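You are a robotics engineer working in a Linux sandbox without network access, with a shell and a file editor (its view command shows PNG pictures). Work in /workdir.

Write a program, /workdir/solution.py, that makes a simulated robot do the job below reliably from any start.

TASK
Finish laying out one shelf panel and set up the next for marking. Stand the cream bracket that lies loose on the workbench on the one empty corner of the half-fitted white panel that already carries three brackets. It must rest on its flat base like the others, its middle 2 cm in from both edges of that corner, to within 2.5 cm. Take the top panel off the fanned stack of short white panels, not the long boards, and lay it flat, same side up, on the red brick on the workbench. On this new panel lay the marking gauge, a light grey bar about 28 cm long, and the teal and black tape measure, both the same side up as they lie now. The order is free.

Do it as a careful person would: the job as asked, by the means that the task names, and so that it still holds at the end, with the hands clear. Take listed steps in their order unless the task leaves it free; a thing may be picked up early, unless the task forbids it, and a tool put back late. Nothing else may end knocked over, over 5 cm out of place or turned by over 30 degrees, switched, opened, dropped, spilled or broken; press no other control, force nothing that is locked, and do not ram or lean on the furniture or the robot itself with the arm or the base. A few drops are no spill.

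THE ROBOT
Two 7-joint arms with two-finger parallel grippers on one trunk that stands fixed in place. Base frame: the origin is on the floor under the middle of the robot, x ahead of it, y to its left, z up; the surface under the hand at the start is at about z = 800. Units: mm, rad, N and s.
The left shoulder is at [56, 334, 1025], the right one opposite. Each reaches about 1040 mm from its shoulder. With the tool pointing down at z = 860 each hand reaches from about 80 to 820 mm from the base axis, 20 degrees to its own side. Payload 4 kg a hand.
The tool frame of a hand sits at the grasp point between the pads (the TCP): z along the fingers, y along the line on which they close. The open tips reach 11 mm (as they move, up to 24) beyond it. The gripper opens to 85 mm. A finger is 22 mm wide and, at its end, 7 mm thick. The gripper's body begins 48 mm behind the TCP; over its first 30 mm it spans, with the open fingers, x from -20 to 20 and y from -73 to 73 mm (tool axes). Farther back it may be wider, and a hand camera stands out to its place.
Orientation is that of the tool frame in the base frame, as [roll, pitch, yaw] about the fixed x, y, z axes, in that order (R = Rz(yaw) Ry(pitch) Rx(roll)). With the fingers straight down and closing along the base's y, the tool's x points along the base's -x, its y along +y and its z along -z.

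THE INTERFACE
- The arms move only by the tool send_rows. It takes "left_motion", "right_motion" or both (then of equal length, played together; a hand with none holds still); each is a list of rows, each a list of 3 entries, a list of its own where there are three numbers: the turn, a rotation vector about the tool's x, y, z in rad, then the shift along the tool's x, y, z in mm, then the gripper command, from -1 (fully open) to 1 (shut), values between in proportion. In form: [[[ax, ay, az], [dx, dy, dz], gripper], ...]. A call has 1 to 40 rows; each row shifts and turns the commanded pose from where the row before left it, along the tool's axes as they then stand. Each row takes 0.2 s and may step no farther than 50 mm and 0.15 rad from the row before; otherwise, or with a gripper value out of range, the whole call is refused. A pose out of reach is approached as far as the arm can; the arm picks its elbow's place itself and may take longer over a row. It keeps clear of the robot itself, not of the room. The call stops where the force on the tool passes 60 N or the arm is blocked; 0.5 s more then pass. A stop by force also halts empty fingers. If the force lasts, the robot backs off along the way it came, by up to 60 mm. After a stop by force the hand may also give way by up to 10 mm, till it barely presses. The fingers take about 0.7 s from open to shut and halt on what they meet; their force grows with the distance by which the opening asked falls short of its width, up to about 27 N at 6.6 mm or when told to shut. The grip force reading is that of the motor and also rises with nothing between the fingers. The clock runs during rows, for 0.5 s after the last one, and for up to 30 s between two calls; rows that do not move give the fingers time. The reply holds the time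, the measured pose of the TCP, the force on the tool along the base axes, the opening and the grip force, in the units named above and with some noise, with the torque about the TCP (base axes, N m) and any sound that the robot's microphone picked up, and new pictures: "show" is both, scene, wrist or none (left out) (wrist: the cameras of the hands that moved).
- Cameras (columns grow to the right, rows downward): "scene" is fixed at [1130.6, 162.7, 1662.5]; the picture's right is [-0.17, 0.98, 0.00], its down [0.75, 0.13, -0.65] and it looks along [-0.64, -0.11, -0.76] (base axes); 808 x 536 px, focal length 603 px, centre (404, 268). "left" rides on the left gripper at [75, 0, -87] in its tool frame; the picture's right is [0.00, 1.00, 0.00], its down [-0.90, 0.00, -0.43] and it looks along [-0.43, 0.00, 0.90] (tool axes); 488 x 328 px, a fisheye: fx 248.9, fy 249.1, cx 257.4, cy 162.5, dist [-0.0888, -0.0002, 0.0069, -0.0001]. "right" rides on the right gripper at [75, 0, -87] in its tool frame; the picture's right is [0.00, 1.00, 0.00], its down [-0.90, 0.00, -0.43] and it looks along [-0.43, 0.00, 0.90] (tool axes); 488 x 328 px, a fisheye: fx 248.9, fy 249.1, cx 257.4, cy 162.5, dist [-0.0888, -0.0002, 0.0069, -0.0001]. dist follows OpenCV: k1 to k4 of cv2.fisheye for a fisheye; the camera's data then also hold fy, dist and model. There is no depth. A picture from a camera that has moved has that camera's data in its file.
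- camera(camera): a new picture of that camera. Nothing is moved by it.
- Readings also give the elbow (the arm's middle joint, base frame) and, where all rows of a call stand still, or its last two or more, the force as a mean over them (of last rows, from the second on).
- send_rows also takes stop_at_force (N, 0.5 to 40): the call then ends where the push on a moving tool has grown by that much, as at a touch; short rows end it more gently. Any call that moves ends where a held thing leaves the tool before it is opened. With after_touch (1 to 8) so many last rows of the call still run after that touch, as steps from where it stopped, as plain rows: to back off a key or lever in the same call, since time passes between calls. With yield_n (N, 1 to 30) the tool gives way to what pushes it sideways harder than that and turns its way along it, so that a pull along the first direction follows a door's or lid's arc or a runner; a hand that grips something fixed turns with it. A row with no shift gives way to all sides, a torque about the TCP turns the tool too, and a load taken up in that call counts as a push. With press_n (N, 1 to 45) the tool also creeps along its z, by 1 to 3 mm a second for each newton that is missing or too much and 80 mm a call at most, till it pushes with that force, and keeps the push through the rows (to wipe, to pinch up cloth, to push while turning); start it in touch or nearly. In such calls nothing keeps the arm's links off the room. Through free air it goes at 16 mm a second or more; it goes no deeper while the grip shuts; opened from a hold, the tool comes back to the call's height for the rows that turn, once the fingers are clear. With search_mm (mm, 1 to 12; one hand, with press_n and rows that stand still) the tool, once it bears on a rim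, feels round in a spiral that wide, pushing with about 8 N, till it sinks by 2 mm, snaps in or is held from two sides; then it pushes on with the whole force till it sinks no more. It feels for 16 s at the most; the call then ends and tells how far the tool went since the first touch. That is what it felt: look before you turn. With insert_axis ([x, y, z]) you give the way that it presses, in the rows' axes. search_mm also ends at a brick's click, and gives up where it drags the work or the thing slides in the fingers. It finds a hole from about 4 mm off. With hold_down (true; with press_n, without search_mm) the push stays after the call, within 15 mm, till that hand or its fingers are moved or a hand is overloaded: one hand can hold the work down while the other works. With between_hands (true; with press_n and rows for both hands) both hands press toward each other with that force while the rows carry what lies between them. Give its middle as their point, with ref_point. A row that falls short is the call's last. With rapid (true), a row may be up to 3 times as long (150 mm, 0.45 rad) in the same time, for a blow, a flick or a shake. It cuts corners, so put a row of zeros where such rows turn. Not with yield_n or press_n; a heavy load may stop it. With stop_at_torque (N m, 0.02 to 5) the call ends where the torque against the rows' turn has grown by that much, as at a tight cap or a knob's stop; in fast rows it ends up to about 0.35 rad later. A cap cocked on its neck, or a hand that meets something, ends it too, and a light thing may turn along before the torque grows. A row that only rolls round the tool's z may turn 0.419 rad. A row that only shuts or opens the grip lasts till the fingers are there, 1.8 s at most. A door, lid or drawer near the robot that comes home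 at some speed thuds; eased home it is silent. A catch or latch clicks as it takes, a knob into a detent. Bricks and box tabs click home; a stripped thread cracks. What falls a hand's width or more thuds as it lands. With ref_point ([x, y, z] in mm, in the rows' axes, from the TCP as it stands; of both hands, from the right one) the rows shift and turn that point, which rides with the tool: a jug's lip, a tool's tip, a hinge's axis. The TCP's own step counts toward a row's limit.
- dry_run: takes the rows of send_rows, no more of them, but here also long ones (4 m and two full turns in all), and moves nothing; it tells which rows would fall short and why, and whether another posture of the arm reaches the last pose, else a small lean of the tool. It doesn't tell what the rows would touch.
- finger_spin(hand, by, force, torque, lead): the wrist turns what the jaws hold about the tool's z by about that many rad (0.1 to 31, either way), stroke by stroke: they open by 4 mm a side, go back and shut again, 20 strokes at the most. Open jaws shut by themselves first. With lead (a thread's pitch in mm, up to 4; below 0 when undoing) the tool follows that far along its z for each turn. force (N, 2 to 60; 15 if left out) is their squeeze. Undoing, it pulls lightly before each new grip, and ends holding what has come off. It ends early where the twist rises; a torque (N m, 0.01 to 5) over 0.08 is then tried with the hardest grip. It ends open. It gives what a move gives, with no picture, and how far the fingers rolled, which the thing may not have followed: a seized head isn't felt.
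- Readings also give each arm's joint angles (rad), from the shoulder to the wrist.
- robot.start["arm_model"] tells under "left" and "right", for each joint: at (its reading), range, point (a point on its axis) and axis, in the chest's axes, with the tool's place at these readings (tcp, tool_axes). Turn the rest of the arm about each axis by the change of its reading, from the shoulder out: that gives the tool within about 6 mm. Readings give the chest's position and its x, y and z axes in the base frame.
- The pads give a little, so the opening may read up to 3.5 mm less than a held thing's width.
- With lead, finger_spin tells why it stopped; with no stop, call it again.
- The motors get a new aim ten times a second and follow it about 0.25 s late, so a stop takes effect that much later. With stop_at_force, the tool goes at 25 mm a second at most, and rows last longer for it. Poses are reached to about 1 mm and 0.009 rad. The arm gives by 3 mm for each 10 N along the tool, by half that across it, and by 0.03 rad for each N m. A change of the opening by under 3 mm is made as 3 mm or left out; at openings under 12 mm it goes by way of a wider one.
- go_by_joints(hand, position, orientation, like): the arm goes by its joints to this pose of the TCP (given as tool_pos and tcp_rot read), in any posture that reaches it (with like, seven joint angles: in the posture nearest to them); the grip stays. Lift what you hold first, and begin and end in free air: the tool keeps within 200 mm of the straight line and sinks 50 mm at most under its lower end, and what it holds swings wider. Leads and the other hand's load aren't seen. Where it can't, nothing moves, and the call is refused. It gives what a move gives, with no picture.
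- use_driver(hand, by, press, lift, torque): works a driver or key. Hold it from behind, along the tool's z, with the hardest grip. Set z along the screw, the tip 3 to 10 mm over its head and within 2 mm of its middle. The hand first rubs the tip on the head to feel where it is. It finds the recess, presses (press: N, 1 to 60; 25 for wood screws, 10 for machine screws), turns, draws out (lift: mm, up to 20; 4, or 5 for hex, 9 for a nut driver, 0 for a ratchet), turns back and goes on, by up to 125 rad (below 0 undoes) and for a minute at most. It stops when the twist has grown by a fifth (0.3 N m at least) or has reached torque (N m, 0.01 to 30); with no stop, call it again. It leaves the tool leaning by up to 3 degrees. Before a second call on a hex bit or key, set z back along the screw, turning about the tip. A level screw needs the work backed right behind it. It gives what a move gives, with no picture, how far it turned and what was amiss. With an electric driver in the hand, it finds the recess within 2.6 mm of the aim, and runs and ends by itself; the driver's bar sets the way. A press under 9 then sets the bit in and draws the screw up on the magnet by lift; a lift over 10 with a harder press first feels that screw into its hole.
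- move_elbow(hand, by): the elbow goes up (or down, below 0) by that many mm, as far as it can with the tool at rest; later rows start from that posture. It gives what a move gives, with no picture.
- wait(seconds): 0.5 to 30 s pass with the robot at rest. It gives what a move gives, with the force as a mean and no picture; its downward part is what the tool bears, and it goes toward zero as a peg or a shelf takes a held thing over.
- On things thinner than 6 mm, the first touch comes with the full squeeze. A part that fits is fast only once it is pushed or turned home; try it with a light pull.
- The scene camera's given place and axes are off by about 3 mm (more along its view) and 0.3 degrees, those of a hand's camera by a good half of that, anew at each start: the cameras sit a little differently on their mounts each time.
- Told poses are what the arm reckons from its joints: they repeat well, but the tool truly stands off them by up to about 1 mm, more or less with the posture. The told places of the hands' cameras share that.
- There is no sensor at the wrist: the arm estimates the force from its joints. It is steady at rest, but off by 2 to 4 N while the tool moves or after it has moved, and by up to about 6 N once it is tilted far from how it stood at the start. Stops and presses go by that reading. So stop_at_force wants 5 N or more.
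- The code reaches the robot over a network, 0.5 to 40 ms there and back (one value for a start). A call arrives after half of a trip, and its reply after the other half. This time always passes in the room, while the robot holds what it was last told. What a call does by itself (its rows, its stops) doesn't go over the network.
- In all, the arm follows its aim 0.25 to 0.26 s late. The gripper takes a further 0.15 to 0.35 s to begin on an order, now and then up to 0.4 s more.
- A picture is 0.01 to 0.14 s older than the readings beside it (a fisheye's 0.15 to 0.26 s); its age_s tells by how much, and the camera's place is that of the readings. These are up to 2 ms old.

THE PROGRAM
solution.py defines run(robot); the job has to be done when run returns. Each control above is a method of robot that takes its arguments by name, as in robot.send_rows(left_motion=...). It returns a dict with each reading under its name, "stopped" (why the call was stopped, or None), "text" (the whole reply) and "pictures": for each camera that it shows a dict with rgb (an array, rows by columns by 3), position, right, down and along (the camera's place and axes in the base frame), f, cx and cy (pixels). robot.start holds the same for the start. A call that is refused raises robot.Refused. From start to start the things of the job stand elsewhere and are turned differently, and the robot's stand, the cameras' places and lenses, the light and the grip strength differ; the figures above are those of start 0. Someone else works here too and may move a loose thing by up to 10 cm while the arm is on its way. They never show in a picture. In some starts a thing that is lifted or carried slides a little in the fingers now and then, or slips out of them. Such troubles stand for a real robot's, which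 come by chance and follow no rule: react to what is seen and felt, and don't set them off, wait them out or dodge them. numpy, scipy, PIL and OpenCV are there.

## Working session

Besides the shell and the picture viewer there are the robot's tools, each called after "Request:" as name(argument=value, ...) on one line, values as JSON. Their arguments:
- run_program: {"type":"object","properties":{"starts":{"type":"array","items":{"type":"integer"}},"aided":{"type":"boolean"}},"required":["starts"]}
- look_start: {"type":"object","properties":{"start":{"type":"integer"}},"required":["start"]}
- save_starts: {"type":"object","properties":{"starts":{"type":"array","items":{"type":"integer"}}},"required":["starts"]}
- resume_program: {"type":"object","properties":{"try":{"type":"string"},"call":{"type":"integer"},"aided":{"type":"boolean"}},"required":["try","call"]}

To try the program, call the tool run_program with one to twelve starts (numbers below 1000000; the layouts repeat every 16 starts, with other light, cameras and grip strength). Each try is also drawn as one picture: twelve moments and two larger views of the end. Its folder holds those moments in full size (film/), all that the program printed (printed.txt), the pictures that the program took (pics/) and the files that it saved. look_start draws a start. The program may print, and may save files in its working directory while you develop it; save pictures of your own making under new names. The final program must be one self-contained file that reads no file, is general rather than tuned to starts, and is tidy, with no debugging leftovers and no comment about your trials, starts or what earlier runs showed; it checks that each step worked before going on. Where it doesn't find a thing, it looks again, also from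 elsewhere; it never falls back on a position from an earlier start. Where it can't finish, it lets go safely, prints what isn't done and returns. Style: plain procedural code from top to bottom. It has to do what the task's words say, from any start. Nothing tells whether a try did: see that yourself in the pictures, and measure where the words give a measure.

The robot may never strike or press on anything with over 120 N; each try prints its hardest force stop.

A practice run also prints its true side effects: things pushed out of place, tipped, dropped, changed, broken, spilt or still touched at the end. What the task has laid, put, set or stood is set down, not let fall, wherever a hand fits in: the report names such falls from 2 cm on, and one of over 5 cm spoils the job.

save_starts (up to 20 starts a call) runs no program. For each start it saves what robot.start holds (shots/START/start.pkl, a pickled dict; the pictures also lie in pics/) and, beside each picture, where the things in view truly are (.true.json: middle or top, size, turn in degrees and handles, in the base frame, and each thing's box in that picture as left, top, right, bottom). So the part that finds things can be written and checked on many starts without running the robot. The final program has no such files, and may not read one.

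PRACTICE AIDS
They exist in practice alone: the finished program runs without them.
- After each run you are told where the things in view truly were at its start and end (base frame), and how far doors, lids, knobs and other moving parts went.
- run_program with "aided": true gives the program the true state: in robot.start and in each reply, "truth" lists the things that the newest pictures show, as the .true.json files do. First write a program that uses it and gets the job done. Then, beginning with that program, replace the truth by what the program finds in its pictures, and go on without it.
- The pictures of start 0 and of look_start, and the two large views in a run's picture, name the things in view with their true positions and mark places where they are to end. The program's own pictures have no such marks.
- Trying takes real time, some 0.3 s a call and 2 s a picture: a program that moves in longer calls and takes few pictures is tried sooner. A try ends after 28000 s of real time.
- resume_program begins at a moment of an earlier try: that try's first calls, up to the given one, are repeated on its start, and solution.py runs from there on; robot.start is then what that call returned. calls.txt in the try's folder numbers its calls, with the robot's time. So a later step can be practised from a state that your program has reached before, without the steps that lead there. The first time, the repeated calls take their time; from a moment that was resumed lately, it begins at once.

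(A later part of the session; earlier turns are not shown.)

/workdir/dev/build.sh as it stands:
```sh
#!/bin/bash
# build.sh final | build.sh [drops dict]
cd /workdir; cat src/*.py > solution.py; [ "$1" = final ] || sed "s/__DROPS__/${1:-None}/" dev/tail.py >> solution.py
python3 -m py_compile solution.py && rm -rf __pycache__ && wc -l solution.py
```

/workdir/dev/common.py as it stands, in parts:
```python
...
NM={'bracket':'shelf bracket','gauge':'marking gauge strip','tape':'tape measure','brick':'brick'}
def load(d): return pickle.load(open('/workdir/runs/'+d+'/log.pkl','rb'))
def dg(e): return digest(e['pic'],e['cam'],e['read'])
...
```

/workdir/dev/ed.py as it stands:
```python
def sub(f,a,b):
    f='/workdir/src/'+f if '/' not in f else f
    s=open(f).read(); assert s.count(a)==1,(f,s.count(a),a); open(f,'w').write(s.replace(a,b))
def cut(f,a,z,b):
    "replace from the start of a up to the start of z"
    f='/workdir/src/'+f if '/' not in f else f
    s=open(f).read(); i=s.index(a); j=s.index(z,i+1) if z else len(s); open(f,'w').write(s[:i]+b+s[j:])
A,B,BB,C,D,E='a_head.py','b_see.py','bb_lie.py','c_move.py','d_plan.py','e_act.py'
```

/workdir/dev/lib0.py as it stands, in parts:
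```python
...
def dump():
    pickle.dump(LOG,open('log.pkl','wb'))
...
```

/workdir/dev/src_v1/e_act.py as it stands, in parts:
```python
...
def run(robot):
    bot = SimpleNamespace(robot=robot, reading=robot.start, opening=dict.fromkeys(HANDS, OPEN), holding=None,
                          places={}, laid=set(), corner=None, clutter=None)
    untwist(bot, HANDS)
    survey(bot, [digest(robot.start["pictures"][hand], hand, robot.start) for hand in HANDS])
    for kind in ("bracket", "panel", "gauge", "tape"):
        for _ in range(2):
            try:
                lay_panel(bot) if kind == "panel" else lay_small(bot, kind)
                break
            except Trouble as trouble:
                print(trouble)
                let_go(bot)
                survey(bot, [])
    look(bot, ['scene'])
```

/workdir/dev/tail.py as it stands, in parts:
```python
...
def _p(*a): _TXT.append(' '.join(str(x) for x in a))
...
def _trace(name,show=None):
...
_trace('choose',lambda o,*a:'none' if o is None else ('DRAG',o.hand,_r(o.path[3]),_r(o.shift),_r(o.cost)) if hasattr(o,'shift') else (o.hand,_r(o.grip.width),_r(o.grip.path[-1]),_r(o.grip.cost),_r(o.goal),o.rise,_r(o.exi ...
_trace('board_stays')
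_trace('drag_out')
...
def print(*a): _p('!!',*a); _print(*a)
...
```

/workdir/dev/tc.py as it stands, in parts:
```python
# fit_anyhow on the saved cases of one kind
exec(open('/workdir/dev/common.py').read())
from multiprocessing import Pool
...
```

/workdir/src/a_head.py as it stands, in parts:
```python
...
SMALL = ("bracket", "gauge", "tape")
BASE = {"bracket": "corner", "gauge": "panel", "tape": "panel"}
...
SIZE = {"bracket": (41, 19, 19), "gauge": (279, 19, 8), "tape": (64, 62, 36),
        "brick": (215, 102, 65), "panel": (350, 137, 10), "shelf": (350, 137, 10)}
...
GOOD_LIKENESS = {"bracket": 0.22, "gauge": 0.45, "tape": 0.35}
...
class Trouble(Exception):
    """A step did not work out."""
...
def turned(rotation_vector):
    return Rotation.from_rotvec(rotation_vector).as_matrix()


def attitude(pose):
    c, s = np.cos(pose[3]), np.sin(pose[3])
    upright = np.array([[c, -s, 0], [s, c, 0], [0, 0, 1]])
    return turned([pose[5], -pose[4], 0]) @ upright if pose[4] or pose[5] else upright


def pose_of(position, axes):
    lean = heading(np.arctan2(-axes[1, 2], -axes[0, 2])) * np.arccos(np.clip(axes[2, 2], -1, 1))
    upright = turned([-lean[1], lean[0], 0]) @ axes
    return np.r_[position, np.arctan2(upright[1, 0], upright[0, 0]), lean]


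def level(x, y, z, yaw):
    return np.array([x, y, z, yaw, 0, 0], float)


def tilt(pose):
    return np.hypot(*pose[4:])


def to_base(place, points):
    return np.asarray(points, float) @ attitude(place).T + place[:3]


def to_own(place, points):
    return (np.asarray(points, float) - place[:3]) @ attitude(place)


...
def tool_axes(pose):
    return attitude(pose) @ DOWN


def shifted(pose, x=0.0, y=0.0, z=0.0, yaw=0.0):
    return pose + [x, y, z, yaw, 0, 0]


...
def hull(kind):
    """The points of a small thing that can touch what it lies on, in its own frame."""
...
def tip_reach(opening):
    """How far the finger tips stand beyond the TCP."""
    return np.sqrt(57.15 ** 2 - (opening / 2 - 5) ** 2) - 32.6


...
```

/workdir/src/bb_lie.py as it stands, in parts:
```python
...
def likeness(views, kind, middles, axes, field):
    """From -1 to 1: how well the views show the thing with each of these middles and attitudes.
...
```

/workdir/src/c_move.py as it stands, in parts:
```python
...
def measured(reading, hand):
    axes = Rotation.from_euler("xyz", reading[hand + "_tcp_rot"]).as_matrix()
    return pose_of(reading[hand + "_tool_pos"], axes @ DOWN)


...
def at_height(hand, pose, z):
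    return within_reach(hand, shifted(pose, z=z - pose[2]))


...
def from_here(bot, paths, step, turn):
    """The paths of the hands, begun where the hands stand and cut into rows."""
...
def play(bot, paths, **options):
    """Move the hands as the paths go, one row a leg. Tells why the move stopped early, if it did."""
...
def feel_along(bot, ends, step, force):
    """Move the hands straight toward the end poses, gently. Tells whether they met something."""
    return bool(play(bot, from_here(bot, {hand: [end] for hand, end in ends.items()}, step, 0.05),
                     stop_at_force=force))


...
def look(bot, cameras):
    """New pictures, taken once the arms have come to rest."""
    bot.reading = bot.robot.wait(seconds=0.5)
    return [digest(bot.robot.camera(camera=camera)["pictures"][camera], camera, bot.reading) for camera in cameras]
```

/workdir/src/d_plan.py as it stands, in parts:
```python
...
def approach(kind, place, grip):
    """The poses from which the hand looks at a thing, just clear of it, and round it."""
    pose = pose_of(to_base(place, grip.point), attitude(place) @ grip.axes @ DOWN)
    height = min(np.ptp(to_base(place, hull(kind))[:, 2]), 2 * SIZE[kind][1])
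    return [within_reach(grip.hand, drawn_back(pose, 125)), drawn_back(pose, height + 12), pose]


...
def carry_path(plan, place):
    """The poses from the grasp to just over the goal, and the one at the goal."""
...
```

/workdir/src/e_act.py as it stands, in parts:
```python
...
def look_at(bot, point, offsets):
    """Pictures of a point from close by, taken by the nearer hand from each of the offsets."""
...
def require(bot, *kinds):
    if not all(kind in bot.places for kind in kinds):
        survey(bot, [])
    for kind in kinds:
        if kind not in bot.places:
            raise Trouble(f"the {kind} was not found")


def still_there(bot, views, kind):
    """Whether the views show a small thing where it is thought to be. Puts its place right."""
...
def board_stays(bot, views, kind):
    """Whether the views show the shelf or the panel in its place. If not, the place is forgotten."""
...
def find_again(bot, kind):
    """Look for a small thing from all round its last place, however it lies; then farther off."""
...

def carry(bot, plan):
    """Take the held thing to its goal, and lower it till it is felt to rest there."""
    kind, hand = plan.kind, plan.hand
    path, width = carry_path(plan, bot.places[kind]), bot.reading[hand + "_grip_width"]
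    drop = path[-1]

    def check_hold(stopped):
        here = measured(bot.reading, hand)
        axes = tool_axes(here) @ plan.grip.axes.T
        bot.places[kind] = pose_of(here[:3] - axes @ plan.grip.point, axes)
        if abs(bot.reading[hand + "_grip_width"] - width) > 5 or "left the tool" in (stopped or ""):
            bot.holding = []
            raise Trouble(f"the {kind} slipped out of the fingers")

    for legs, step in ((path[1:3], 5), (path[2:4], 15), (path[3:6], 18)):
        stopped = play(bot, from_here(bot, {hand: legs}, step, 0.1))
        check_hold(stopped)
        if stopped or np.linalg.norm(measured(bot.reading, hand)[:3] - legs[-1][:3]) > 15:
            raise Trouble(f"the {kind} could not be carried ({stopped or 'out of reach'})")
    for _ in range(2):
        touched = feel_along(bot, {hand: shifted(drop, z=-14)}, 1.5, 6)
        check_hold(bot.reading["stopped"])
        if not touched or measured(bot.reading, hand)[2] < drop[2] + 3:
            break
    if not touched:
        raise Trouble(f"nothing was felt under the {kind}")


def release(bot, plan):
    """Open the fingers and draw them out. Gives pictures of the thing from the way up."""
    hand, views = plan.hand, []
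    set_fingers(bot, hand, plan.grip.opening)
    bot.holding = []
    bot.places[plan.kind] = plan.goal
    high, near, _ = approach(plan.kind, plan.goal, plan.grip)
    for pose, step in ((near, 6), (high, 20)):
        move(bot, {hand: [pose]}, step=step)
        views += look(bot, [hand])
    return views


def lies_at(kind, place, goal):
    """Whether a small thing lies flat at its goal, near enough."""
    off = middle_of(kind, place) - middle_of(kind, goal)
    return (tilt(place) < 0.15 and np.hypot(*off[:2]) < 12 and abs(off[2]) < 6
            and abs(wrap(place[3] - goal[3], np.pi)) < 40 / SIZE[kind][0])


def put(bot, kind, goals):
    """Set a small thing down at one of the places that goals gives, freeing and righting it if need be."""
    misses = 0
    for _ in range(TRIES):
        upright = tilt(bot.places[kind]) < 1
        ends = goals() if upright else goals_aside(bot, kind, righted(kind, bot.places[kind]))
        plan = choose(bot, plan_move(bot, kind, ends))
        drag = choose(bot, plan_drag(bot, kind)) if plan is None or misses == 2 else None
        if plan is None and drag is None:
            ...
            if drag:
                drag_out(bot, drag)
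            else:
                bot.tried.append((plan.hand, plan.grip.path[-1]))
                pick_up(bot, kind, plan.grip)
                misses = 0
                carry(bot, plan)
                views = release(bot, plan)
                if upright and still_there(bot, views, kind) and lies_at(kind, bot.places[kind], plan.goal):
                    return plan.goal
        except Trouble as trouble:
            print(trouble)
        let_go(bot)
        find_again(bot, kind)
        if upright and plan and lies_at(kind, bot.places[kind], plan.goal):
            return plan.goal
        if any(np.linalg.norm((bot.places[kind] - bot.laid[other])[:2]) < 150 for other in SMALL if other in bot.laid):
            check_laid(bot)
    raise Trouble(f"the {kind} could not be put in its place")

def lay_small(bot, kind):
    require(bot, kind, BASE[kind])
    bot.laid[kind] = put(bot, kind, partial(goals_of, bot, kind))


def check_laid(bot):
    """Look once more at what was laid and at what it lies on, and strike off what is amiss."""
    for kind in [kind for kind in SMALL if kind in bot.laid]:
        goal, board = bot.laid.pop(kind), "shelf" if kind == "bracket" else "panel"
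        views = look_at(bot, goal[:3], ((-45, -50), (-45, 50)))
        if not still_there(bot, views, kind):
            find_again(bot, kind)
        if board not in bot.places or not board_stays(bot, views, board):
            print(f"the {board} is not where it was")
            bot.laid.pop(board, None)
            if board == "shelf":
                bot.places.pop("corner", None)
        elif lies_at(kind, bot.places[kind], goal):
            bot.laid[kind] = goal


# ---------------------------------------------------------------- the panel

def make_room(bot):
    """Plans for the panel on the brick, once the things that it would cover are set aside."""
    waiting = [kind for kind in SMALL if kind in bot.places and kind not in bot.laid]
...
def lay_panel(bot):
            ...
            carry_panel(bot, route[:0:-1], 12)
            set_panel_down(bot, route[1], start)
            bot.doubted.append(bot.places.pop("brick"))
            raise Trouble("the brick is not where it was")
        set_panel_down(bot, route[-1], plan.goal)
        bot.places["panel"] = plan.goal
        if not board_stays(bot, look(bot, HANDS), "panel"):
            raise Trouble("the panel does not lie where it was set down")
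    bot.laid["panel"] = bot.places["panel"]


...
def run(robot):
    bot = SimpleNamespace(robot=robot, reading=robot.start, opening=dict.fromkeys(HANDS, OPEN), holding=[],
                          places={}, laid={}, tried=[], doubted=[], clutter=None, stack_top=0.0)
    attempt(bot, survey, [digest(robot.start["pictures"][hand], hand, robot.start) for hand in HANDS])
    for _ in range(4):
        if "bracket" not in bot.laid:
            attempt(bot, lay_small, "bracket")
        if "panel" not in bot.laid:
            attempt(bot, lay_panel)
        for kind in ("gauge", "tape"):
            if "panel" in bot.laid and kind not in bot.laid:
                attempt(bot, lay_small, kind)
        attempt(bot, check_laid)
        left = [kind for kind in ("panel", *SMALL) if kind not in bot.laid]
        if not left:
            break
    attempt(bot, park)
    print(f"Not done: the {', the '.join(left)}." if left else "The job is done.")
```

View /workdir/dev/t.png

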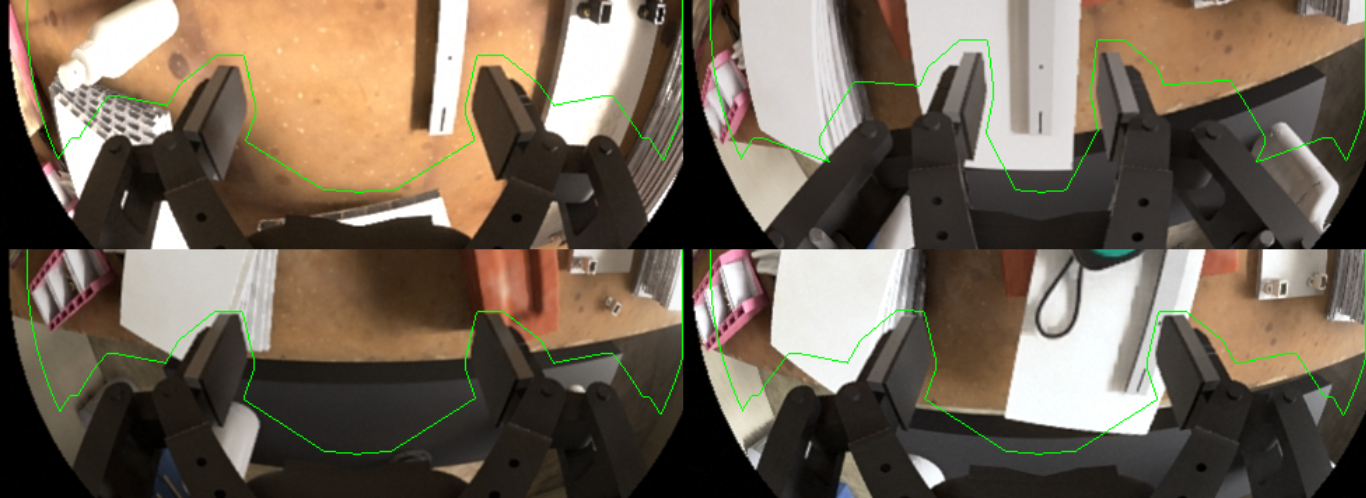

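```bash
cd /workdir; (OMP_NUM_THREADS=1 python3 dev/tc.py gauge) 2>&1 | cut -c1-60 | tail -12; python3 - <<'E'
exec(open('/workdir/dev/ed.py').read())
cut(E,'def carry(','def release(','''def allow_for_swing(bot, plan):
    """Look how far the gauge has swung round between the pads, and put the grip right for that."""
    grip, views = plan.grip, look(bot, [plan.hand])
    pose, pads = measured(bot.reading, plan.hand), np.array([0, 0, tip_reach(grip.width) - 4])
    pivot = grip.point + grip.axes @ pads
    swing, skew, shift = np.array(list(product(np.arange(-15, 16) * 0.03, np.arange(-3, 4) * 0.008, range(-4, 5)))).T
    axes = tool_axes(pose) @ turned(np.c_[0 * swing, swing, skew]) @ grip.axes.T
    middles = (pose[:3] + (pads + np.outer(shift, [0, 1, 0])) @ tool_axes(pose).T
               + axes @ ([0, 0, -SIZE["gauge"][2] / 2] - pivot))
    scores = likeness(views, "gauge", middles, axes, "sharp")
    if scores.max() > max(GOOD_LIKENESS["gauge"], scores[np.abs(swing) < 0.05].max() + 0.04):
        grip.axes = grip.axes @ turned([0, -swing[scores.argmax()], 0])
        grip.point = pivot - grip.axes @ pads


def carry(bot, plan):
    """Take the held thing to its goal, and lower it till it is felt to rest there."""
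    kind, hand = plan.kind, plan.hand
    path, width = carry_path(plan, bot.places[kind]), bot.reading[hand + "_grip_width"]

    def check_hold(stopped):
        here = measured(bot.reading, hand)
        axes = tool_axes(here) @ plan.grip.axes.T
        bot.places[kind] = pose_of(here[:3] - axes @ plan.grip.point, axes)
        if abs(bot.reading[hand + "_grip_width"] - width) > 5 or "left the tool" in (stopped or ""):
            bot.holding = []
            raise Trouble(f"the {kind} slipped out of the fingers")

    def follow(legs, step):
        stopped = play(bot, from_here(bot, {hand: legs}, step, 0.1))
        check_hold(stopped)
        if stopped or np.linalg.norm(measured(bot.reading, hand)[:3] - legs[-1][:3]) > 15:
            raise Trouble(f"the {kind} could not be carried ({stopped or 'out of reach'})")

    follow(path[1:3], 5)
    follow(path[2:4], 15)
    follow(path[3:5], 18)
    if kind == "gauge":
        allow_for_swing(bot, plan)
    drop = approach(kind, plan.goal, plan.grip)[-1]
    follow([at_height(hand, drop, path[4][2]), shifted(drop, z=18)], 15)
    for _ in range(2):
        touched = feel_along(bot, {hand: shifted(drop, z=-14)}, 1.5, 6)
        check_hold(bot.reading["stopped"])
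        if not touched or measured(bot.reading, hand)[2] < drop[2] + 3:
            break
    if not touched:
        raise Trouble(f"nothing was felt under the {kind}")


''')
E
cat > solution.py <<'E'
import pickle
def run(robot):
    r=robot.wait(seconds=0.5)
    p=robot.camera(camera='right')
    pickle.dump([dict(cam='right',pic=p['pictures']['right'],truth=p.get('truth'),read={k:v for k,v in r.items() if k not in('pictures','truth','text')})],open('log.pkl','wb'))
E
grep -n "^12[5-9] " runs/020_start112/calls.txt
```

```text
017_start12_06 0.82 (2,2,1 y0 t90/90) z[-0.9 -0.4]
017_start12_07 0.83 (3,2,0 y-1 t0/0) z[ 0. -0.]
017_start14_02 0.70 (-1,1,0 y1 t0/0) z[0. 0.]
017_start14_03 0.70 (-2,1,0 y1 t0/0) z[0. 0.]
017_start14_04 0.71 (-2,2,1 y-0 t2/2) z[-0.  0.]
017_start14_05 0.84 (-1,0,-3 y-0 t0/1) z[-0.  0.]
018_start119_00 0.87 (-1,1,0 y-0 t0/0) z[0. 0.]
020_start112_00 0.86 (-1,2,0 y0 t0/0) z[0. 0.]
020_start112_01 0.80 (-3,1,0 y0 t0/0) z[0. 0.]
020_start112_02 0.53 (-2,0,0 y0 t0/0) z[0. 0.]
020_start112_03 0.61 (11,288,68 y-24 t90/0) z[-0.2 -1. ]
020_start112_04 0.88 (0,1,0 y-0 t0/0) z[-0. -0.]
125:125 216.8 s send_rows
126:126 220.4 s send_rows
127:127 222.3 s send_rows
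128:128 226.0 s send_rows
129:129 228.9 s send_rows
```

Request:
resume_program(try="020_start112", call=128, aided=true)

```text
start 112: the program ran to its end; ended at 227 s after 2 calls; force stops 0; side effects: drilling gauge is still touched; picture: runs/021_start112/film.png
truly, at the start (base frame, mm): shelf bracket middle [318.0, -298.0, 809.0], turned 66.0 degrees; front corner of the half-fitted panel's bare end top [388.0, -293.0, 810.0], turned 0.0 degrees; shelf panel middle [470.0, 256.0, 885.0], turned -24.0 degrees; brick middle [410.0, -66.0, 832.0], turned 16.0 degrees; marking gauge strip middle [710.0, -120.0, 804.0], turned 0.0 degrees; tape measure middle [780.0, 153.0, 818.0], turned 98.0 degrees; shelf panel middle [468.0, 250.0, 875.0], turned -24.0 degrees; shelf panel middle [471.0, 262.0, 865.0], turned -22.0 degrees; shelf panel middle [469.0, 261.0, 855.0], turned -20.0 degrees; shelf panel middle [470.0, 262.0, 845.0], turned -18.0 degrees; shelf panel middle [471.0, 263.0, 835.0], turned -16.0 degrees; shelf panel middle [466.0, 261.0, 825.0], turned -13.0 degrees; shelf panel middle [459.0, 256.0, 815.0], turned -12.0 degrees; shelf panel middle [453.0, 253.0, 805.0], turned -10.0 degrees; shelf bracket middle [390.0, -207.0, 819.0], turned -90.0 degrees; crumpled paper wipe middle [435.0, 407.0, 812.0], its own corners [[419.0, 455.0, 808.0], [402.0, 350.0, 805.0], [475.0, 361.0, 813.0], [450.0, 468.0, 815.0]], 67% lying open
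truly, at the end (base frame, mm): shelf bracket middle [396.0, -291.0, 819.0], turned 91.0 degrees; front corner of the half-fitted panel's bare end top [388.0, -293.0, 810.0], turned 0.0 degrees; shelf panel middle [407.0, -37.0, 870.0], turned 31.0 degrees; brick middle [410.0, -66.0, 832.0], turned 16.0 degrees; marking gauge strip middle [453.0, -92.0, 888.0], turned 19.0 degrees; tape measure middle [780.0, 153.0, 818.0], turned 98.0 degrees; shelf bracket middle [390.0, -207.0, 819.0], turned -90.0 degrees; half-fitted shelf panel middle [550.0, -250.0, 805.0], turned 0.0 degrees; crumpled paper wipe middle [435.0, 407.0, 812.0], its own corners [[419.0, 455.0, 808.0], [402.0, 350.0, 805.0], [475.0, 361.0, 813.0], [450.0, 468.0, 815.0]], 67% lying open; steel pincers middle [443.0, 442.0, 805.0], turned -155.0 degrees; pincers handle middle [448.0, 456.0, 804.0], turned to -0.0 degrees (shut 0.0, open 30.0); shelf panel middle [471.0, 262.0, 865.0], turned -22.0 degrees; shelf panel middle [469.0, 250.0, 875.0], turned -25.0 degrees; profile offcut middle [603.0, 473.0, 843.0], turned -72.0 degrees; shelf panel middle [469.0, 261.0, 855.0], turned -20.0 degrees; shelf panel middle [470.0, 262.0, 845.0], turned -18.0 degrees
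truly, parts that move: spray button slides from 0 (shut) to 4 (open) mm: -0 at the start, -0 to -0 on the way, -0 at the end; pincers handle turns from 0 (shut) to 30 (open) degrees: -0 at the start, -0 to -0 on the way, -0 at the end; battery release button slides from 0 (shut) to 4 (open) mm: -0 at the start, -0 to -0 on the way, -0 at the end; charge gauge key slides from 0 (shut) to 2 (open) mm: -0 at the start, -0 to -0 on the way, -0 at the end; tape hook slides from 0 (shut) to 400 (open) mm: -0 at the start, -0 to -0 on the way, -0 at the end; tape lock slides from 0 (shut) to 7 (open) mm: 0 at the start, 0 to 0 on the way, 0 at the end
```

Request:
resume_program(try="020_start112", call=127, aided=true)

```text
start 112: the program ran to its end; ended at 223 s after 2 calls; force stops 0; side effects: drilling gauge is still touched; picture: runs/022_start112/film.png
truly, at the start (base frame, mm): shelf bracket middle [318.0, -298.0, 809.0], turned 66.0 degrees; front corner of the half-fitted panel's bare end top [388.0, -293.0, 810.0], turned 0.0 degrees; shelf panel middle [470.0, 256.0, 885.0], turned -24.0 degrees; brick middle [410.0, -66.0, 832.0], turned 16.0 degrees; marking gauge strip middle [710.0, -120.0, 804.0], turned 0.0 degrees; tape measure middle [780.0, 153.0, 818.0], turned 98.0 degrees; shelf panel middle [468.0, 250.0, 875.0], turned -24.0 degrees; shelf panel middle [471.0, 262.0, 865.0], turned -22.0 degrees; shelf panel middle [469.0, 261.0, 855.0], turned -20.0 degrees; shelf panel middle [470.0, 262.0, 845.0], turned -18.0 degrees; shelf panel middle [471.0, 263.0, 835.0], turned -16.0 degrees; shelf panel middle [466.0, 261.0, 825.0], turned -13.0 degrees; shelf panel middle [459.0, 256.0, 815.0], turned -12.0 degrees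; shelf panel middle [453.0, 253.0, 805.0], turned -10.0 degrees; shelf bracket middle [390.0, -207.0, 819.0], turned -90.0 degrees; crumpled paper wipe middle [435.0, 407.0, 812.0], its own corners [[419.0, 455.0, 808.0], [402.0, 350.0, 805.0], [475.0, 361.0, 813.0], [450.0, 468.0, 815.0]], 67% lying open
truly, at the end (base frame, mm): shelf bracket middle [396.0, -291.0, 819.0], turned 91.0 degrees; front corner of the half-fitted panel's bare end top [388.0, -293.0, 810.0], turned 0.0 degrees; shelf panel middle [416.0, -63.0, 870.0], turned 19.0 degrees; brick middle [410.0, -66.0, 832.0], turned 16.0 degrees; marking gauge strip middle [702.0, -123.0, 891.0], turned 1.0 degrees; tape measure middle [780.0, 153.0, 818.0], turned 98.0 degrees; shelf bracket middle [714.0, -207.0, 820.0], turned -90.0 degrees; short screw middle [712.0, -280.0, 811.0], turned -50.0 degrees; large battery pack middle [875.0, -98.0, 903.0], turned -95.0 degrees; shelf bracket middle [714.0, -293.0, 820.0], turned -90.0 degrees; half-fitted shelf panel middle [550.0, -250.0, 805.0], turned 0.0 degrees; battery release button middle [884.0, -99.0, 960.0], slid to -0.0 (shut 0.0, open 4.0); charge gauge key middle [887.0, -77.0, 961.0], slid to -0.0 (shut 0.0, open 2.0); crumpled paper wipe middle [435.0, 407.0, 812.0], its own corners [[419.0, 455.0, 808.0], [402.0, 350.0, 805.0], [475.0, 361.0, 813.0], [450.0, 468.0, 815.0]], 67% lying open; steel pincers middle [443.0, 442.0, 805.0], turned -155.0 degrees; pincers handle middle [448.0, 456.0, 804.0], turned to -0.0 degrees (shut 0.0, open 30.0)
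truly, parts that move: spray button slides from 0 (shut) to 4 (open) mm: -0 at the start, -0 to -0 on the way, -0 at the end; pincers handle turns from 0 (shut) to 30 (open) degrees: -0 at the start, -0 to -0 on the way, -0 at the end; battery release button slides from 0 (shut) to 4 (open) mm: -0 at the start, -0 to -0 on the way, -0 at the end; charge gauge key slides from 0 (shut) to 2 (open) mm: -0 at the start, -0 to -0 on the way, -0 at the end; tape hook slides from 0 (shut) to 400 (open) mm: -0 at the start, -0 to -0 on the way, -0 at the end; tape lock slides from 0 (shut) to 7 (open) mm: 0 at the start, 0 to 0 on the way, 0 at the end
```

```bash
cd /workdir; python3 - <<'E'
exec(open('/workdir/dev/ed.py').read())
cut(E,'def allow_for_swing(','def release(','''def hangs_askew(bot, grip):
    """Whether the hand's camera shows that the gauge has swung round between the pads."""
    views = look(bot, [grip.hand])
    pose, pads = measured(bot.reading, grip.hand), np.array([0, 0, tip_reach(grip.width) - 4])
    swing, skew, shift = np.array(list(product(np.arange(-15, 16) * 0.03, np.arange(-3, 4) * 0.008, range(-4, 5)))).T
    axes = tool_axes(pose) @ turned(np.c_[0 * swing, swing, skew]) @ grip.axes.T
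    middles = (pose[:3] + (pads + np.outer(shift, [0, 1, 0])) @ tool_axes(pose).T
               + axes @ ([0, 0, -SIZE["gauge"][2] / 2] - grip.point - grip.axes @ pads))
    scores = likeness(views, "gauge", middles, axes, "sharp")
    return scores.max() > max(GOOD_LIKENESS["gauge"], scores[np.abs(swing) < 0.1].max() + 0.04)


def carry(bot, plan):
    """Take the held thing to its goal, and lower it till it is felt to rest there."""
    kind, hand = plan.kind, plan.hand
    path, width = carry_path(plan, bot.places[kind]), bot.reading[hand + "_grip_width"]
    drop = path[-1]

    def check_hold(stopped):
        here = measured(bot.reading, hand)
        axes = tool_axes(here) @ plan.grip.axes.T
        bot.places[kind] = pose_of(here[:3] - axes @ plan.grip.point, axes)
        if abs(bot.reading[hand + "_grip_width"] - width) > 5 or "left the tool" in (stopped or ""):
            bot.holding = []
            raise Trouble(f"the {kind} slipped out of the fingers")

    def follow(legs, step):
        stopped = play(bot, from_here(bot, {hand: legs}, step, 0.1))
        check_hold(stopped)
        if stopped or np.linalg.norm(measured(bot.reading, hand)[:3] - legs[-1][:3]) > 15:
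            raise Trouble(f"the {kind} could not be carried ({stopped or 'out of reach'})")

    follow(path[1:3], 5)
    follow(path[2:4], 15)
    if kind == "gauge" and hangs_askew(bot, plan.grip):
        check_hold(None)
        raise Trouble("the gauge hangs askew in the fingers")
    follow(path[3:6], 18)
    for _ in range(2):
        touched = feel_along(bot, {hand: shifted(drop, z=-14)}, 1.5, 6)
        check_hold(bot.reading["stopped"])
        if not touched or measured(bot.reading, hand)[2] < drop[2] + 3:
            break
    if not touched:
        raise Trouble(f"nothing was felt under the {kind}")


''')
E
ls runs | tail -3
cat > /tmp/x.py <<'E'
exec(open('/workdir/dev/common.py').read())
src=open('/workdir/src/e_act.py').read(); i=src.index('def hangs_askew'); j=src.index('    return scores.max()',i)
exec(src[i:j]+'    return [round(float(scores[np.isclose(swing,s)].max()),2) for s in np.unique(swing)]')
ims=[]
for d in sorted(glob.glob('/workdir/runs/02[12]*')):
    e=pickle.load(open(d+'/log.pkl','rb'))[0]
    look=lambda bot,c:[dg(e)]
    place=level(718.37,-80.26,808,-3.13); pose=np.array([714.9,-80.3,826.54,-3.13,0.15,0])
    grip=SimpleNamespace(hand='right',width=19,axes=attitude(place).T@tool_axes(pose),point=to_own(place,pose[:3]))
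    print(hangs_askew(SimpleNamespace(reading=e['read']),grip)); ims.append(e['pic']['rgb'][...,::-1])
cv2.imwrite('/workdir/dev/t.png',np.hstack(ims))
E
OMP_NUM_THREADS=1 python3 /tmp/x.py
```

```text
020_start119
021_start112
022_start112
[0.63, 0.69, 0.68, 0.76, 0.79, 0.8, 0.66, 0.67, 0.67, 0.66, 0.57, 0.54, 0.55, 0.55, 0.57, 0.53, 0.5, 0.48, 0.5, 0.53, 0.55, 0.55, 0.55, 0.52, 0.5, 0.46, 0.45, 0.43, 0.41, 0.39, 0.38]
[0.61, 0.67, 0.67, 0.73, 0.75, 0.76, 0.66, 0.68, 0.67, 0.65, 0.62, 0.58, 0.56, 0.54, 0.55, 0.53, 0.5, 0.47, 0.49, 0.5, 0.51, 0.52, 0.52, 0.51, 0.5, 0.48, 0.45, 0.42, 0.39, 0.38, 0.36]
```

View /workdir/dev/t.png

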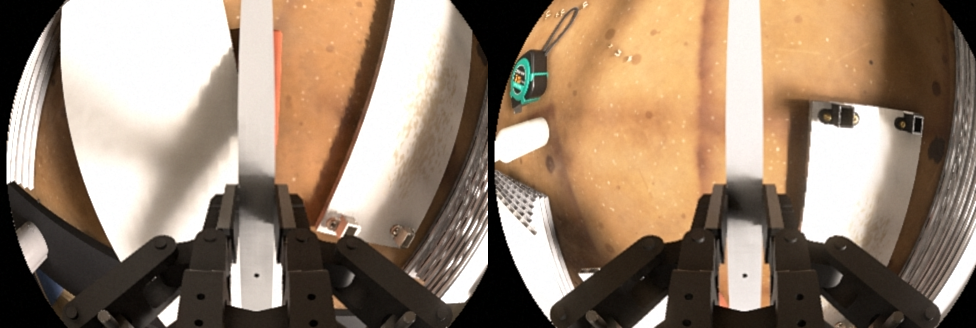

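```bash
cd /workdir; python3 - <<'E'
exec(open('/workdir/dev/ed.py').read())
sub(E,'''def put(bot, kind, goals):''','''def is_laid(bot, kind):
    """Whether a small thing, where it was last seen, lies as the job asks."""
    place, base = bot.places[kind], bot.places.get(BASE[kind])
    if base is None or kind == "bracket":
        return base is not None and lies_at(kind, place, base)
    body = to_own(base, to_base(place, hull(kind)))
    inside = np.abs(body[:, :2]) < np.divide(SIZE["panel"][:2], 2) + 3
    return tilt(place) < 0.15 and abs(body[:, 2].min()) < 6 and inside.all()


def put(bot, kind, goals):''')
sub(E,'''lies_at(kind, bot.places[kind], plan.goal):
                    return plan.goal''','''lies_at(kind, bot.places[kind], plan.goal):
                    return''')
sub(E,'''            return plan.goal
        if any(np.linalg.norm((bot.places[kind] - bot.laid[other])[:2]) < 150 for other in SMALL if other in bot.laid):''',
'''            return
        if any(np.linalg.norm((bot.places[kind] - bot.places[other])[:2]) < 150 for other in bot.laid - {"panel"}):''')
cut(E,'def lay_small(','# ---------------------------------------------------------------- the panel','''def lay_small(bot, kind):
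    require(bot, kind, BASE[kind])
    if not is_laid(bot, kind):
        put(bot, kind, partial(goals_of, bot, kind))
    bot.laid.add(kind)


def check_laid(bot):
    """Look once more at what was laid and at what it lies on, and strike off what is amiss."""
    for kind in [kind for kind in SMALL if kind in bot.laid]:
        bot.laid.remove(kind)
        board = "shelf" if kind == "bracket" else "panel"
        views = look_at(bot, bot.places[kind][:3], ((-45, -50), (-45, 50)))
        if board in bot.places and not board_stays(bot, views, board):
            print(f"the {board} is not where it was")
            bot.laid.discard(board)
            bot.places.pop(BASE[kind], None)
        elif board in bot.places:
            if not still_there(bot, views, kind):
                find_again(bot, kind)
            if is_laid(bot, kind):
                bot.laid.add(kind)


''')
sub(E,'    bot.laid["panel"] = bot.places["panel"]','    bot.laid.add("panel")')
sub(E,'laid={},','laid=set(),')
sub('/workdir/dev/tail.py',"_trace('board_stays')","""_lk=likeness
def likeness(*a):
    o=_lk(*a)
    if _stack and _stack[-1]=='hangs_askew': _p('  * swing',[round(float(x),2) for x in o.reshape(31,-1).max(1)[::2]])
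    return o
_trace('hangs_askew',lambda o,*a:o)
_trace('board_stays')""")
E
grep -n "bot.laid" src/*.py; dev/build.sh;  awk 'length>120' src/*.py | head
```

```text
src/e_act.py:290:        if any(np.linalg.norm((bot.places[kind] - bot.places[other])[:2]) < 150 for other in bot.laid - {"panel"}):
src/e_act.py:299:    bot.laid.add(kind)
src/e_act.py:304:    for kind in [kind for kind in SMALL if kind in bot.laid]:
src/e_act.py:305:        bot.laid.remove(kind)
src/e_act.py:310:            bot.laid.discard(board)
src/e_act.py:316:                bot.laid.add(kind)
src/e_act.py:323:    waiting = [kind for kind in SMALL if kind in bot.places and kind not in bot.laid]
src/e_act.py:414:    bot.laid.add("panel")
src/e_act.py:453:        if "bracket" not in bot.laid:
src/e_act.py:455:        if "panel" not in bot.laid:
src/e_act.py:458:            if "panel" in bot.laid and kind not in bot.laid:
src/e_act.py:461:        left = [kind for kind in ("panel", *SMALL) if kind not in bot.laid]
1722 solution.py
```

```bash
cd /workdir; python3 - <<'E'
exec(open('/workdir/dev/ed.py').read())
cut(E,'        if board in bot.places and not board_stays','# ---------------------------------------------------------------- the panel','''        if board not in bot.places or not board_stays(bot, views, board):
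            print(f"the {board} is not where it was")
            bot.laid.discard(board)
            bot.places.pop(BASE[kind], None)
            require(bot, board)
        if not still_there(bot, views, kind):
            find_again(bot, kind)
        if is_laid(bot, kind):
            bot.laid.add(kind)


''')
E
dev/build.sh
```

```text
1722 solution.py
```

Request:
run_program(starts=[120,121,122,123,124], aided=true)

```text
start 120: the program ran to its end; ended at 311 s after 175 calls; force stops 0; side effects: none; picture: runs/023_start120/film.png
truly, at the start (base frame, mm): shelf bracket middle [283.0, -110.0, 809.0], turned 136.0 degrees; front corner of the half-fitted panel's bare end top [388.0, -243.0, 810.0], turned 0.0 degrees; shelf panel middle [470.0, 306.0, 885.0], turned -24.0 degrees; brick middle [528.0, 63.0, 832.0], turned -10.0 degrees; marking gauge strip middle [710.0, -70.0, 804.0], turned 0.0 degrees; tape measure middle [710.0, 37.0, 818.0], turned -58.0 degrees; shelf panel middle [468.0, 300.0, 875.0], turned -24.0 degrees; shelf panel middle [471.0, 312.0, 865.0], turned -22.0 degrees; shelf bracket middle [390.0, -157.0, 819.0], turned -90.0 degrees; shelf panel middle [469.0, 311.0, 855.0], turned -20.0 degrees; shelf panel middle [470.0, 312.0, 845.0], turned -18.0 degrees; shelf panel middle [471.0, 313.0, 835.0], turned -16.0 degrees; half-fitted shelf panel middle [550.0, -200.0, 805.0], turned 0.0 degrees; shelf panel middle [466.0, 311.0, 825.0], turned -13.0 degrees; shelf panel middle [459.0, 306.0, 815.0], turned -12.0 degrees; shelf panel middle [453.0, 303.0, 805.0], turned -10.0 degrees
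truly, at the end (base frame, mm): shelf bracket middle [398.0, -244.0, 819.0], turned 90.0 degrees; front corner of the half-fitted panel's bare end top [388.0, -243.0, 810.0], turned 0.0 degrees; shelf panel middle [521.0, 64.0, 870.0], turned -11.0 degrees; brick middle [528.0, 63.0, 832.0], turned -10.0 degrees; marking gauge strip middle [523.0, 23.0, 879.0], turned -12.0 degrees; tape measure middle [539.0, 83.0, 893.0], turned -41.0 degrees; shelf panel middle [469.0, 300.0, 875.0], turned -25.0 degrees; shelf panel middle [471.0, 312.0, 865.0], turned -22.0 degrees; shelf panel middle [470.0, 311.0, 855.0], turned -20.0 degrees; long drawer board middle [626.0, -404.0, 885.0], turned -6.0 degrees; shelf panel middle [470.0, 312.0, 845.0], turned -18.0 degrees; long drawer board middle [626.0, -402.0, 875.0], turned -6.0 degrees; crumpled paper wipe middle [435.0, 457.0, 812.0], its own corners [[419.0, 505.0, 808.0], [402.0, 400.0, 805.0], [475.0, 411.0, 813.0], [450.0, 518.0, 815.0]], 67% lying open; shelf panel middle [471.0, 313.0, 835.0], turned -16.0 degrees; long drawer board middle [628.0, -403.0, 865.0], turned -6.0 degrees; shelf panel middle [466.0, 311.0, 825.0], turned -13.0 degrees
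truly, parts that move: spray button slides from 0 (shut) to 4 (open) mm: -0 at the start, -0 to -0 on the way, -0 at the end; pincers handle turns from 0 (shut) to 30 (open) degrees: -0 at the start, -0 to -0 on the way, -0 at the end; charge gauge key slides from 0 (shut) to 2 (open) mm: -0 at the start, -0 to -0 on the way, -0 at the end; battery release button slides from 0 (shut) to 4 (open) mm: -0 at the start, -0 to -0 on the way, -0 at the end; tape hook slides from 0 (shut) to 400 (open) mm: -0 at the start, -0 to -0 on the way, -0 at the end; tape lock slides from 0 (shut) to 7 (open) mm: 0 at the start, 0 to 0 on the way, 0 at the end; blower trigger slides from 0 (shut) to 7 (open) mm: -0 at the start, -0 to -0 on the way, -0 at the end
The job is done.

start 121: the program ran to its end; ended at 268 s after 153 calls; force stops 0; side effects: none; picture: runs/023_start121/film.png
truly, at the start (base frame, mm): shelf bracket middle [331.0, -133.0, 809.0], turned -159.0 degrees; front corner of the half-fitted panel's bare end top [388.0, -293.0, 810.0], turned 0.0 degrees; shelf panel middle [470.0, 256.0, 885.0], turned -24.0 degrees; brick middle [454.0, -8.0, 832.0], turned 177.0 degrees; marking gauge strip middle [800.0, -169.0, 804.0], turned -98.0 degrees; tape measure middle [660.0, 15.0, 818.0], turned 144.0 degrees; shelf panel middle [468.0, 250.0, 875.0], turned -24.0 degrees; shelf panel middle [471.0, 262.0, 865.0], turned -22.0 degrees; shelf panel middle [469.0, 261.0, 855.0], turned -20.0 degrees; shelf panel middle [470.0, 262.0, 845.0], turned -18.0 degrees; shelf panel middle [471.0, 263.0, 835.0], turned -16.0 degrees; shelf panel middle [466.0, 261.0, 825.0], turned -13.0 degrees; shelf panel middle [459.0, 256.0, 815.0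], turned -12.0 degrees; shelf panel middle [453.0, 253.0, 805.0], turned -10.0 degrees; crumpled paper wipe middle [435.0, 407.0, 812.0], its own corners [[419.0, 455.0, 808.0], [402.0, 350.0, 805.0], [475.0, 361.0, 813.0], [450.0, 468.0, 815.0]], 67% lying open; shelf bracket middle [390.0, -207.0, 819.0], turned -90.0 degrees
truly, at the end (base frame, mm): shelf bracket middle [392.0, -296.0, 819.0], turned 90.0 degrees; front corner of the half-fitted panel's bare end top [388.0, -293.0, 810.0], turned 0.0 degrees; shelf panel middle [458.0, -7.0, 870.0], turned -49.0 degrees; brick middle [454.0, -8.0, 832.0], turned 177.0 degrees; marking gauge strip middle [487.0, 18.0, 879.0], turned -49.0 degrees; tape measure middle [443.0, -20.0, 893.0], turned 71.0 degrees; long drawer board middle [626.0, -454.0, 885.0], turned -6.0 degrees; long drawer board middle [626.0, -452.0, 875.0], turned -6.0 degrees; crumpled paper wipe middle [435.0, 407.0, 812.0], its own corners [[419.0, 455.0, 808.0], [402.0, 350.0, 805.0], [475.0, 361.0, 813.0], [450.0, 468.0, 815.0]], 67% lying open; long drawer board middle [628.0, -453.0, 865.0], turned -6.0 degrees; steel pincers middle [443.0, 442.0, 805.0], turned -155.0 degrees; pincers handle middle [448.0, 456.0, 804.0], turned to -0.0 degrees (shut 0.0, open 30.0); shelf panel middle [471.0, 262.0, 865.0], turned -22.0 degrees; shelf panel middle [469.0, 250.0, 875.0], turned -24.0 degrees; long drawer board middle [627.0, -449.0, 855.0], turned -6.0 degrees; profile offcut middle [603.0, 473.0, 843.0], turned -72.0 degrees
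truly, parts that move: spray button slides from 0 (shut) to 4 (open) mm: -0 at the start, -0 to -0 on the way, -0 at the end; pincers handle turns from 0 (shut) to 30 (open) degrees: -0 at the start, -0 to -0 on the way, -0 at the end; tape hook slides from 0 (shut) to 400 (open) mm: -0 at the start, -0 to -0 on the way, -0 at the end; tape lock slides from 0 (shut) to 7 (open) mm: 0 at the start, 0 to 0 on the way, 0 at the end; charge gauge key slides from 0 (shut) to 2 (open) mm: -0 at the start, -0 to -0 on the way, -0 at the end; battery release button slides from 0 (shut) to 4 (open) mm: -0 at the start, -0 to -0 on the way, -0 at the end; blower trigger slides from 0 (shut) to 7 (open) mm: -0 at the start, -0 to -0 on the way, -0 at the end
The job is done.

start 122: the program ran to its end; ended at 239 s after 148 calls; force stops 0; side effects: none; picture: runs/023_start122/film.png
truly, at the start (base frame, mm): shelf bracket middle [338.0, -144.0, 809.0], turned 115.0 degrees; front corner of the half-fitted panel's bare end top [388.0, -293.0, 810.0], turned 0.0 degrees; shelf panel middle [470.0, 256.0, 885.0], turned -24.0 degrees; brick middle [466.0, 0.0, 832.0], turned -65.0 degrees; marking gauge strip middle [710.0, -120.0, 804.0], turned 0.0 degrees; tape measure middle [652.0, -22.0, 818.0], turned 167.0 degrees; shelf panel middle [468.0, 250.0, 875.0], turned -24.0 degrees; shelf panel middle [471.0, 262.0, 865.0], turned -22.0 degrees; shelf panel middle [469.0, 261.0, 855.0], turned -20.0 degrees; shelf panel middle [470.0, 262.0, 845.0], turned -18.0 degrees; shelf panel middle [471.0, 263.0, 835.0], turned -16.0 degrees; shelf panel middle [466.0, 261.0, 825.0], turned -13.0 degrees; spray button middle [705.0, 140.0, 915.0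], slid to -0.0 (shut 0.0, open 4.0); shelf panel middle [459.0, 256.0, 815.0], turned -12.0 degrees; sprayer collar middle [705.0, 140.0, 898.0], turned 110.0 degrees; shelf panel middle [453.0, 253.0, 805.0], turned -10.0 degrees
truly, at the end (base frame, mm): shelf bracket middle [398.0, -292.0, 819.0], turned 90.0 degrees; front corner of the half-fitted panel's bare end top [388.0, -293.0, 810.0], turned 0.0 degrees; shelf panel middle [443.0, 9.0, 870.0], turned -11.0 degrees; brick middle [466.0, 0.0, 832.0], turned -65.0 degrees; marking gauge strip middle [464.0, 43.0, 879.0], turned -12.0 degrees; tape measure middle [456.0, -15.0, 893.0], turned 135.0 degrees; long drawer board middle [626.0, -454.0, 885.0], turned -6.0 degrees; crumpled paper wipe middle [435.0, 407.0, 812.0], its own corners [[419.0, 455.0, 808.0], [402.0, 350.0, 805.0], [475.0, 361.0, 813.0], [450.0, 468.0, 815.0]], 67% lying open; long drawer board middle [626.0, -452.0, 875.0], turned -6.0 degrees; steel pincers middle [443.0, 442.0, 805.0], turned -155.0 degrees; pincers handle middle [448.0, 456.0, 804.0], turned to -0.0 degrees (shut 0.0, open 30.0); shelf panel middle [471.0, 262.0, 865.0], turned -22.0 degrees; shelf panel middle [469.0, 250.0, 875.0], turned -25.0 degrees; long drawer board middle [628.0, -453.0, 865.0], turned -6.0 degrees; profile offcut middle [603.0, 473.0, 843.0], turned -72.0 degrees; shelf panel middle [470.0, 262.0, 855.0], turned -20.0 degrees
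truly, parts that move: spray button slides from 0 (shut) to 4 (open) mm: -0 at the start, -0 to -0 on the way, -0 at the end; pincers handle turns from 0 (shut) to 30 (open) degrees: -0 at the start, -0 to -0 on the way, -0 at the end; tape hook slides from 0 (shut) to 400 (open) mm: -0 at the start, -0 to -0 on the way, -0 at the end; tape lock slides from 0 (shut) to 7 (open) mm: 0 at the start, 0 to 0 on the way, 0 at the end; battery release button slides from 0 (shut) to 4 (open) mm: -0 at the start, -0 to -0 on the way, -0 at the end; charge gauge key slides from 0 (shut) to 2 (open) mm: -0 at the start, -0 to -0 on the way, -0 at the end; blower trigger slides from 0 (shut) to 7 (open) mm: -0 at the start, -0 to -0 on the way, -0 at the end
The job is done.

start 123: the program ran to its end; ended at 251 s after 149 calls; force stops 0; side effects: none; picture: runs/023_start123/film.png
truly, at the start (base frame, mm): shelf bracket middle [349.0, -111.0, 809.0], turned 150.0 degrees; front corner of the half-fitted panel's bare end top [438.0, -243.0, 810.0], turned 0.0 degrees; shelf panel middle [520.0, 306.0, 885.0], turned -24.0 degrees; brick middle [473.0, 11.0, 832.0], turned 77.0 degrees; marking gauge strip middle [781.0, -87.0, 804.0], turned -178.0 degrees; tape measure middle [625.0, 17.0, 818.0], turned 81.0 degrees; shelf panel middle [518.0, 300.0, 875.0], turned -24.0 degrees; shelf panel middle [521.0, 312.0, 865.0], turned -22.0 degrees; shelf panel middle [519.0, 311.0, 855.0], turned -20.0 degrees; shelf panel middle [520.0, 312.0, 845.0], turned -18.0 degrees; shelf panel middle [521.0, 313.0, 835.0], turned -16.0 degrees; shelf panel middle [516.0, 311.0, 825.0], turned -13.0 degrees; shelf panel middle [509.0, 306.0, 815.0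], turned -12.0 degrees; shelf bracket middle [440.0, -157.0, 819.0], turned -90.0 degrees; shelf panel middle [503.0, 303.0, 805.0], turned -10.0 degrees; crumpled paper wipe middle [485.0, 457.0, 812.0], its own corners [[469.0, 505.0, 808.0], [452.0, 400.0, 805.0], [525.0, 411.0, 813.0], [500.0, 518.0, 815.0]], 67% lying open
truly, at the end (base frame, mm): shelf bracket middle [445.0, -245.0, 819.0], turned 90.0 degrees; front corner of the half-fitted panel's bare end top [438.0, -243.0, 810.0], turned 0.0 degrees; shelf panel middle [479.0, 15.0, 870.0], turned -80.0 degrees; brick middle [473.0, 11.0, 832.0], turned 77.0 degrees; marking gauge strip middle [517.0, 16.0, 879.0], turned 100.0 degrees; tape measure middle [458.0, 9.0, 893.0], turned 40.0 degrees; shelf panel middle [518.0, 300.0, 875.0], turned -25.0 degrees; shelf panel middle [520.0, 312.0, 865.0], turned -22.0 degrees; shelf panel middle [519.0, 312.0, 855.0], turned -20.0 degrees; crumpled paper wipe middle [485.0, 457.0, 812.0], its own corners [[469.0, 505.0, 808.0], [452.0, 400.0, 805.0], [525.0, 411.0, 813.0], [500.0, 518.0, 815.0]], 67% lying open; shelf panel middle [520.0, 312.0, 845.0], turned -18.0 degrees; shelf panel middle [521.0, 313.0, 835.0], turned -16.0 degrees; steel pincers middle [493.0, 492.0, 805.0], turned -155.0 degrees; pincers handle middle [498.0, 505.0, 804.0], turned to -0.0 degrees (shut 0.0, open 30.0); shelf panel middle [516.0, 311.0, 825.0], turned -13.0 degrees; shelf panel middle [509.0, 306.0, 815.0], turned -12.0 degrees
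truly, parts that move: tape hook slides from 0 (shut) to 400 (open) mm: -0 at the start, -0 to -0 on the way, -0 at the end; tape lock slides from 0 (shut) to 7 (open) mm: 0 at the start, 0 to 0 on the way, 0 at the end; pincers handle turns from 0 (shut) to 30 (open) degrees: -0 at the start, -0 to -0 on the way, -0 at the end; spray button slides from 0 (shut) to 4 (open) mm: -0 at the start, -0 to -0 on the way, -0 at the end; charge gauge key slides from 0 (shut) to 2 (open) mm: -0 at the start, -0 to -0 on the way, -0 at the end; battery release button slides from 0 (shut) to 4 (open) mm: -0 at the start, -0 to -0 on the way, -0 at the end
The job is done.

start 124: the program ran to its end; ended at 352 s after 200 calls; force stops 0; side effects: none; picture: runs/023_start124/film.png
truly, at the start (base frame, mm): shelf bracket middle [448.0, -95.0, 809.0], turned -143.0 degrees; front corner of the half-fitted panel's bare end top [388.0, -243.0, 810.0], turned 0.0 degrees; shelf panel middle [470.0, 306.0, 885.0], turned -24.0 degrees; brick middle [386.0, 34.0, 832.0], turned 173.0 degrees; marking gauge strip middle [710.0, -70.0, 804.0], turned 0.0 degrees; tape measure middle [617.0, 3.0, 818.0], turned 90.0 degrees; shelf panel middle [468.0, 300.0, 875.0], turned -24.0 degrees; shelf panel middle [471.0, 312.0, 865.0], turned -22.0 degrees; shelf bracket middle [391.0, -157.0, 819.0], turned -90.0 degrees; shelf panel middle [469.0, 311.0, 855.0], turned -20.0 degrees; shelf panel middle [470.0, 312.0, 845.0], turned -18.0 degrees; shelf panel middle [471.0, 313.0, 835.0], turned -16.0 degrees; shelf panel middle [466.0, 311.0, 825.0], turned -13.0 degrees; half-fitted shelf panel middle [550.0, -200.0, 805.0], turned 0.0 degrees; shelf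 panel middle [459.0, 306.0, 815.0], turned -12.0 degrees; tape hook middle [590.0, 16.0, 818.0], slid to -0.0 (shut 0.0, open 400.0)
truly, at the end (base frame, mm): shelf bracket middle [396.0, -245.0, 819.0], turned 90.0 degrees; front corner of the half-fitted panel's bare end top [388.0, -243.0, 810.0], turned 0.0 degrees; shelf panel middle [392.0, 31.0, 870.0], turned -54.0 degrees; brick middle [386.0, 34.0, 832.0], turned 173.0 degrees; marking gauge strip middle [420.0, 55.0, 879.0], turned -54.0 degrees; tape measure middle [372.0, 25.0, 893.0], turned 96.0 degrees; shelf panel middle [468.0, 300.0, 875.0], turned -24.0 degrees; shelf panel middle [471.0, 312.0, 865.0], turned -22.0 degrees; shelf panel middle [469.0, 311.0, 855.0], turned -20.0 degrees; long drawer board middle [626.0, -403.0, 885.0], turned -6.0 degrees; shelf panel middle [470.0, 312.0, 845.0], turned -18.0 degrees; long drawer board middle [626.0, -401.0, 875.0], turned -6.0 degrees; crumpled paper wipe middle [435.0, 458.0, 812.0], its own corners [[419.0, 505.0, 808.0], [402.0, 400.0, 805.0], [475.0, 411.0, 813.0], [450.0, 518.0, 815.0]], 67% lying open; shelf panel middle [471.0, 313.0, 835.0], turned -16.0 degrees; long drawer board middle [628.0, -403.0, 865.0], turned -6.0 degrees; shelf panel middle [466.0, 311.0, 825.0], turned -13.0 degrees
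truly, parts that move: tape hook slides from 0 (shut) to 400 (open) mm: -0 at the start, -0 to -0 on the way, -0 at the end; pincers handle turns from 0 (shut) to 30 (open) degrees: -0 at the start, -0 to -0 on the way, -0 at the end; spray button slides from 0 (shut) to 4 (open) mm: -0 at the start, -0 to -0 on the way, -0 at the end; tape lock slides from 0 (shut) to 7 (open) mm: 0 at the start, 0 to 0 on the way, 0 at the end; charge gauge key slides from 0 (shut) to 2 (open) mm: -0 at the start, -0 to -0 on the way, -0 at the end; battery release button slides from 0 (shut) to 4 (open) mm: -0 at the start, -0 to -0 on the way, -0 at the end; blower trigger slides from 0 (shut) to 7 (open) mm: -0 at the start, -0 to -0 on the way, -0 at the end
the bracket slipped out of the fingers
The job is done.
```

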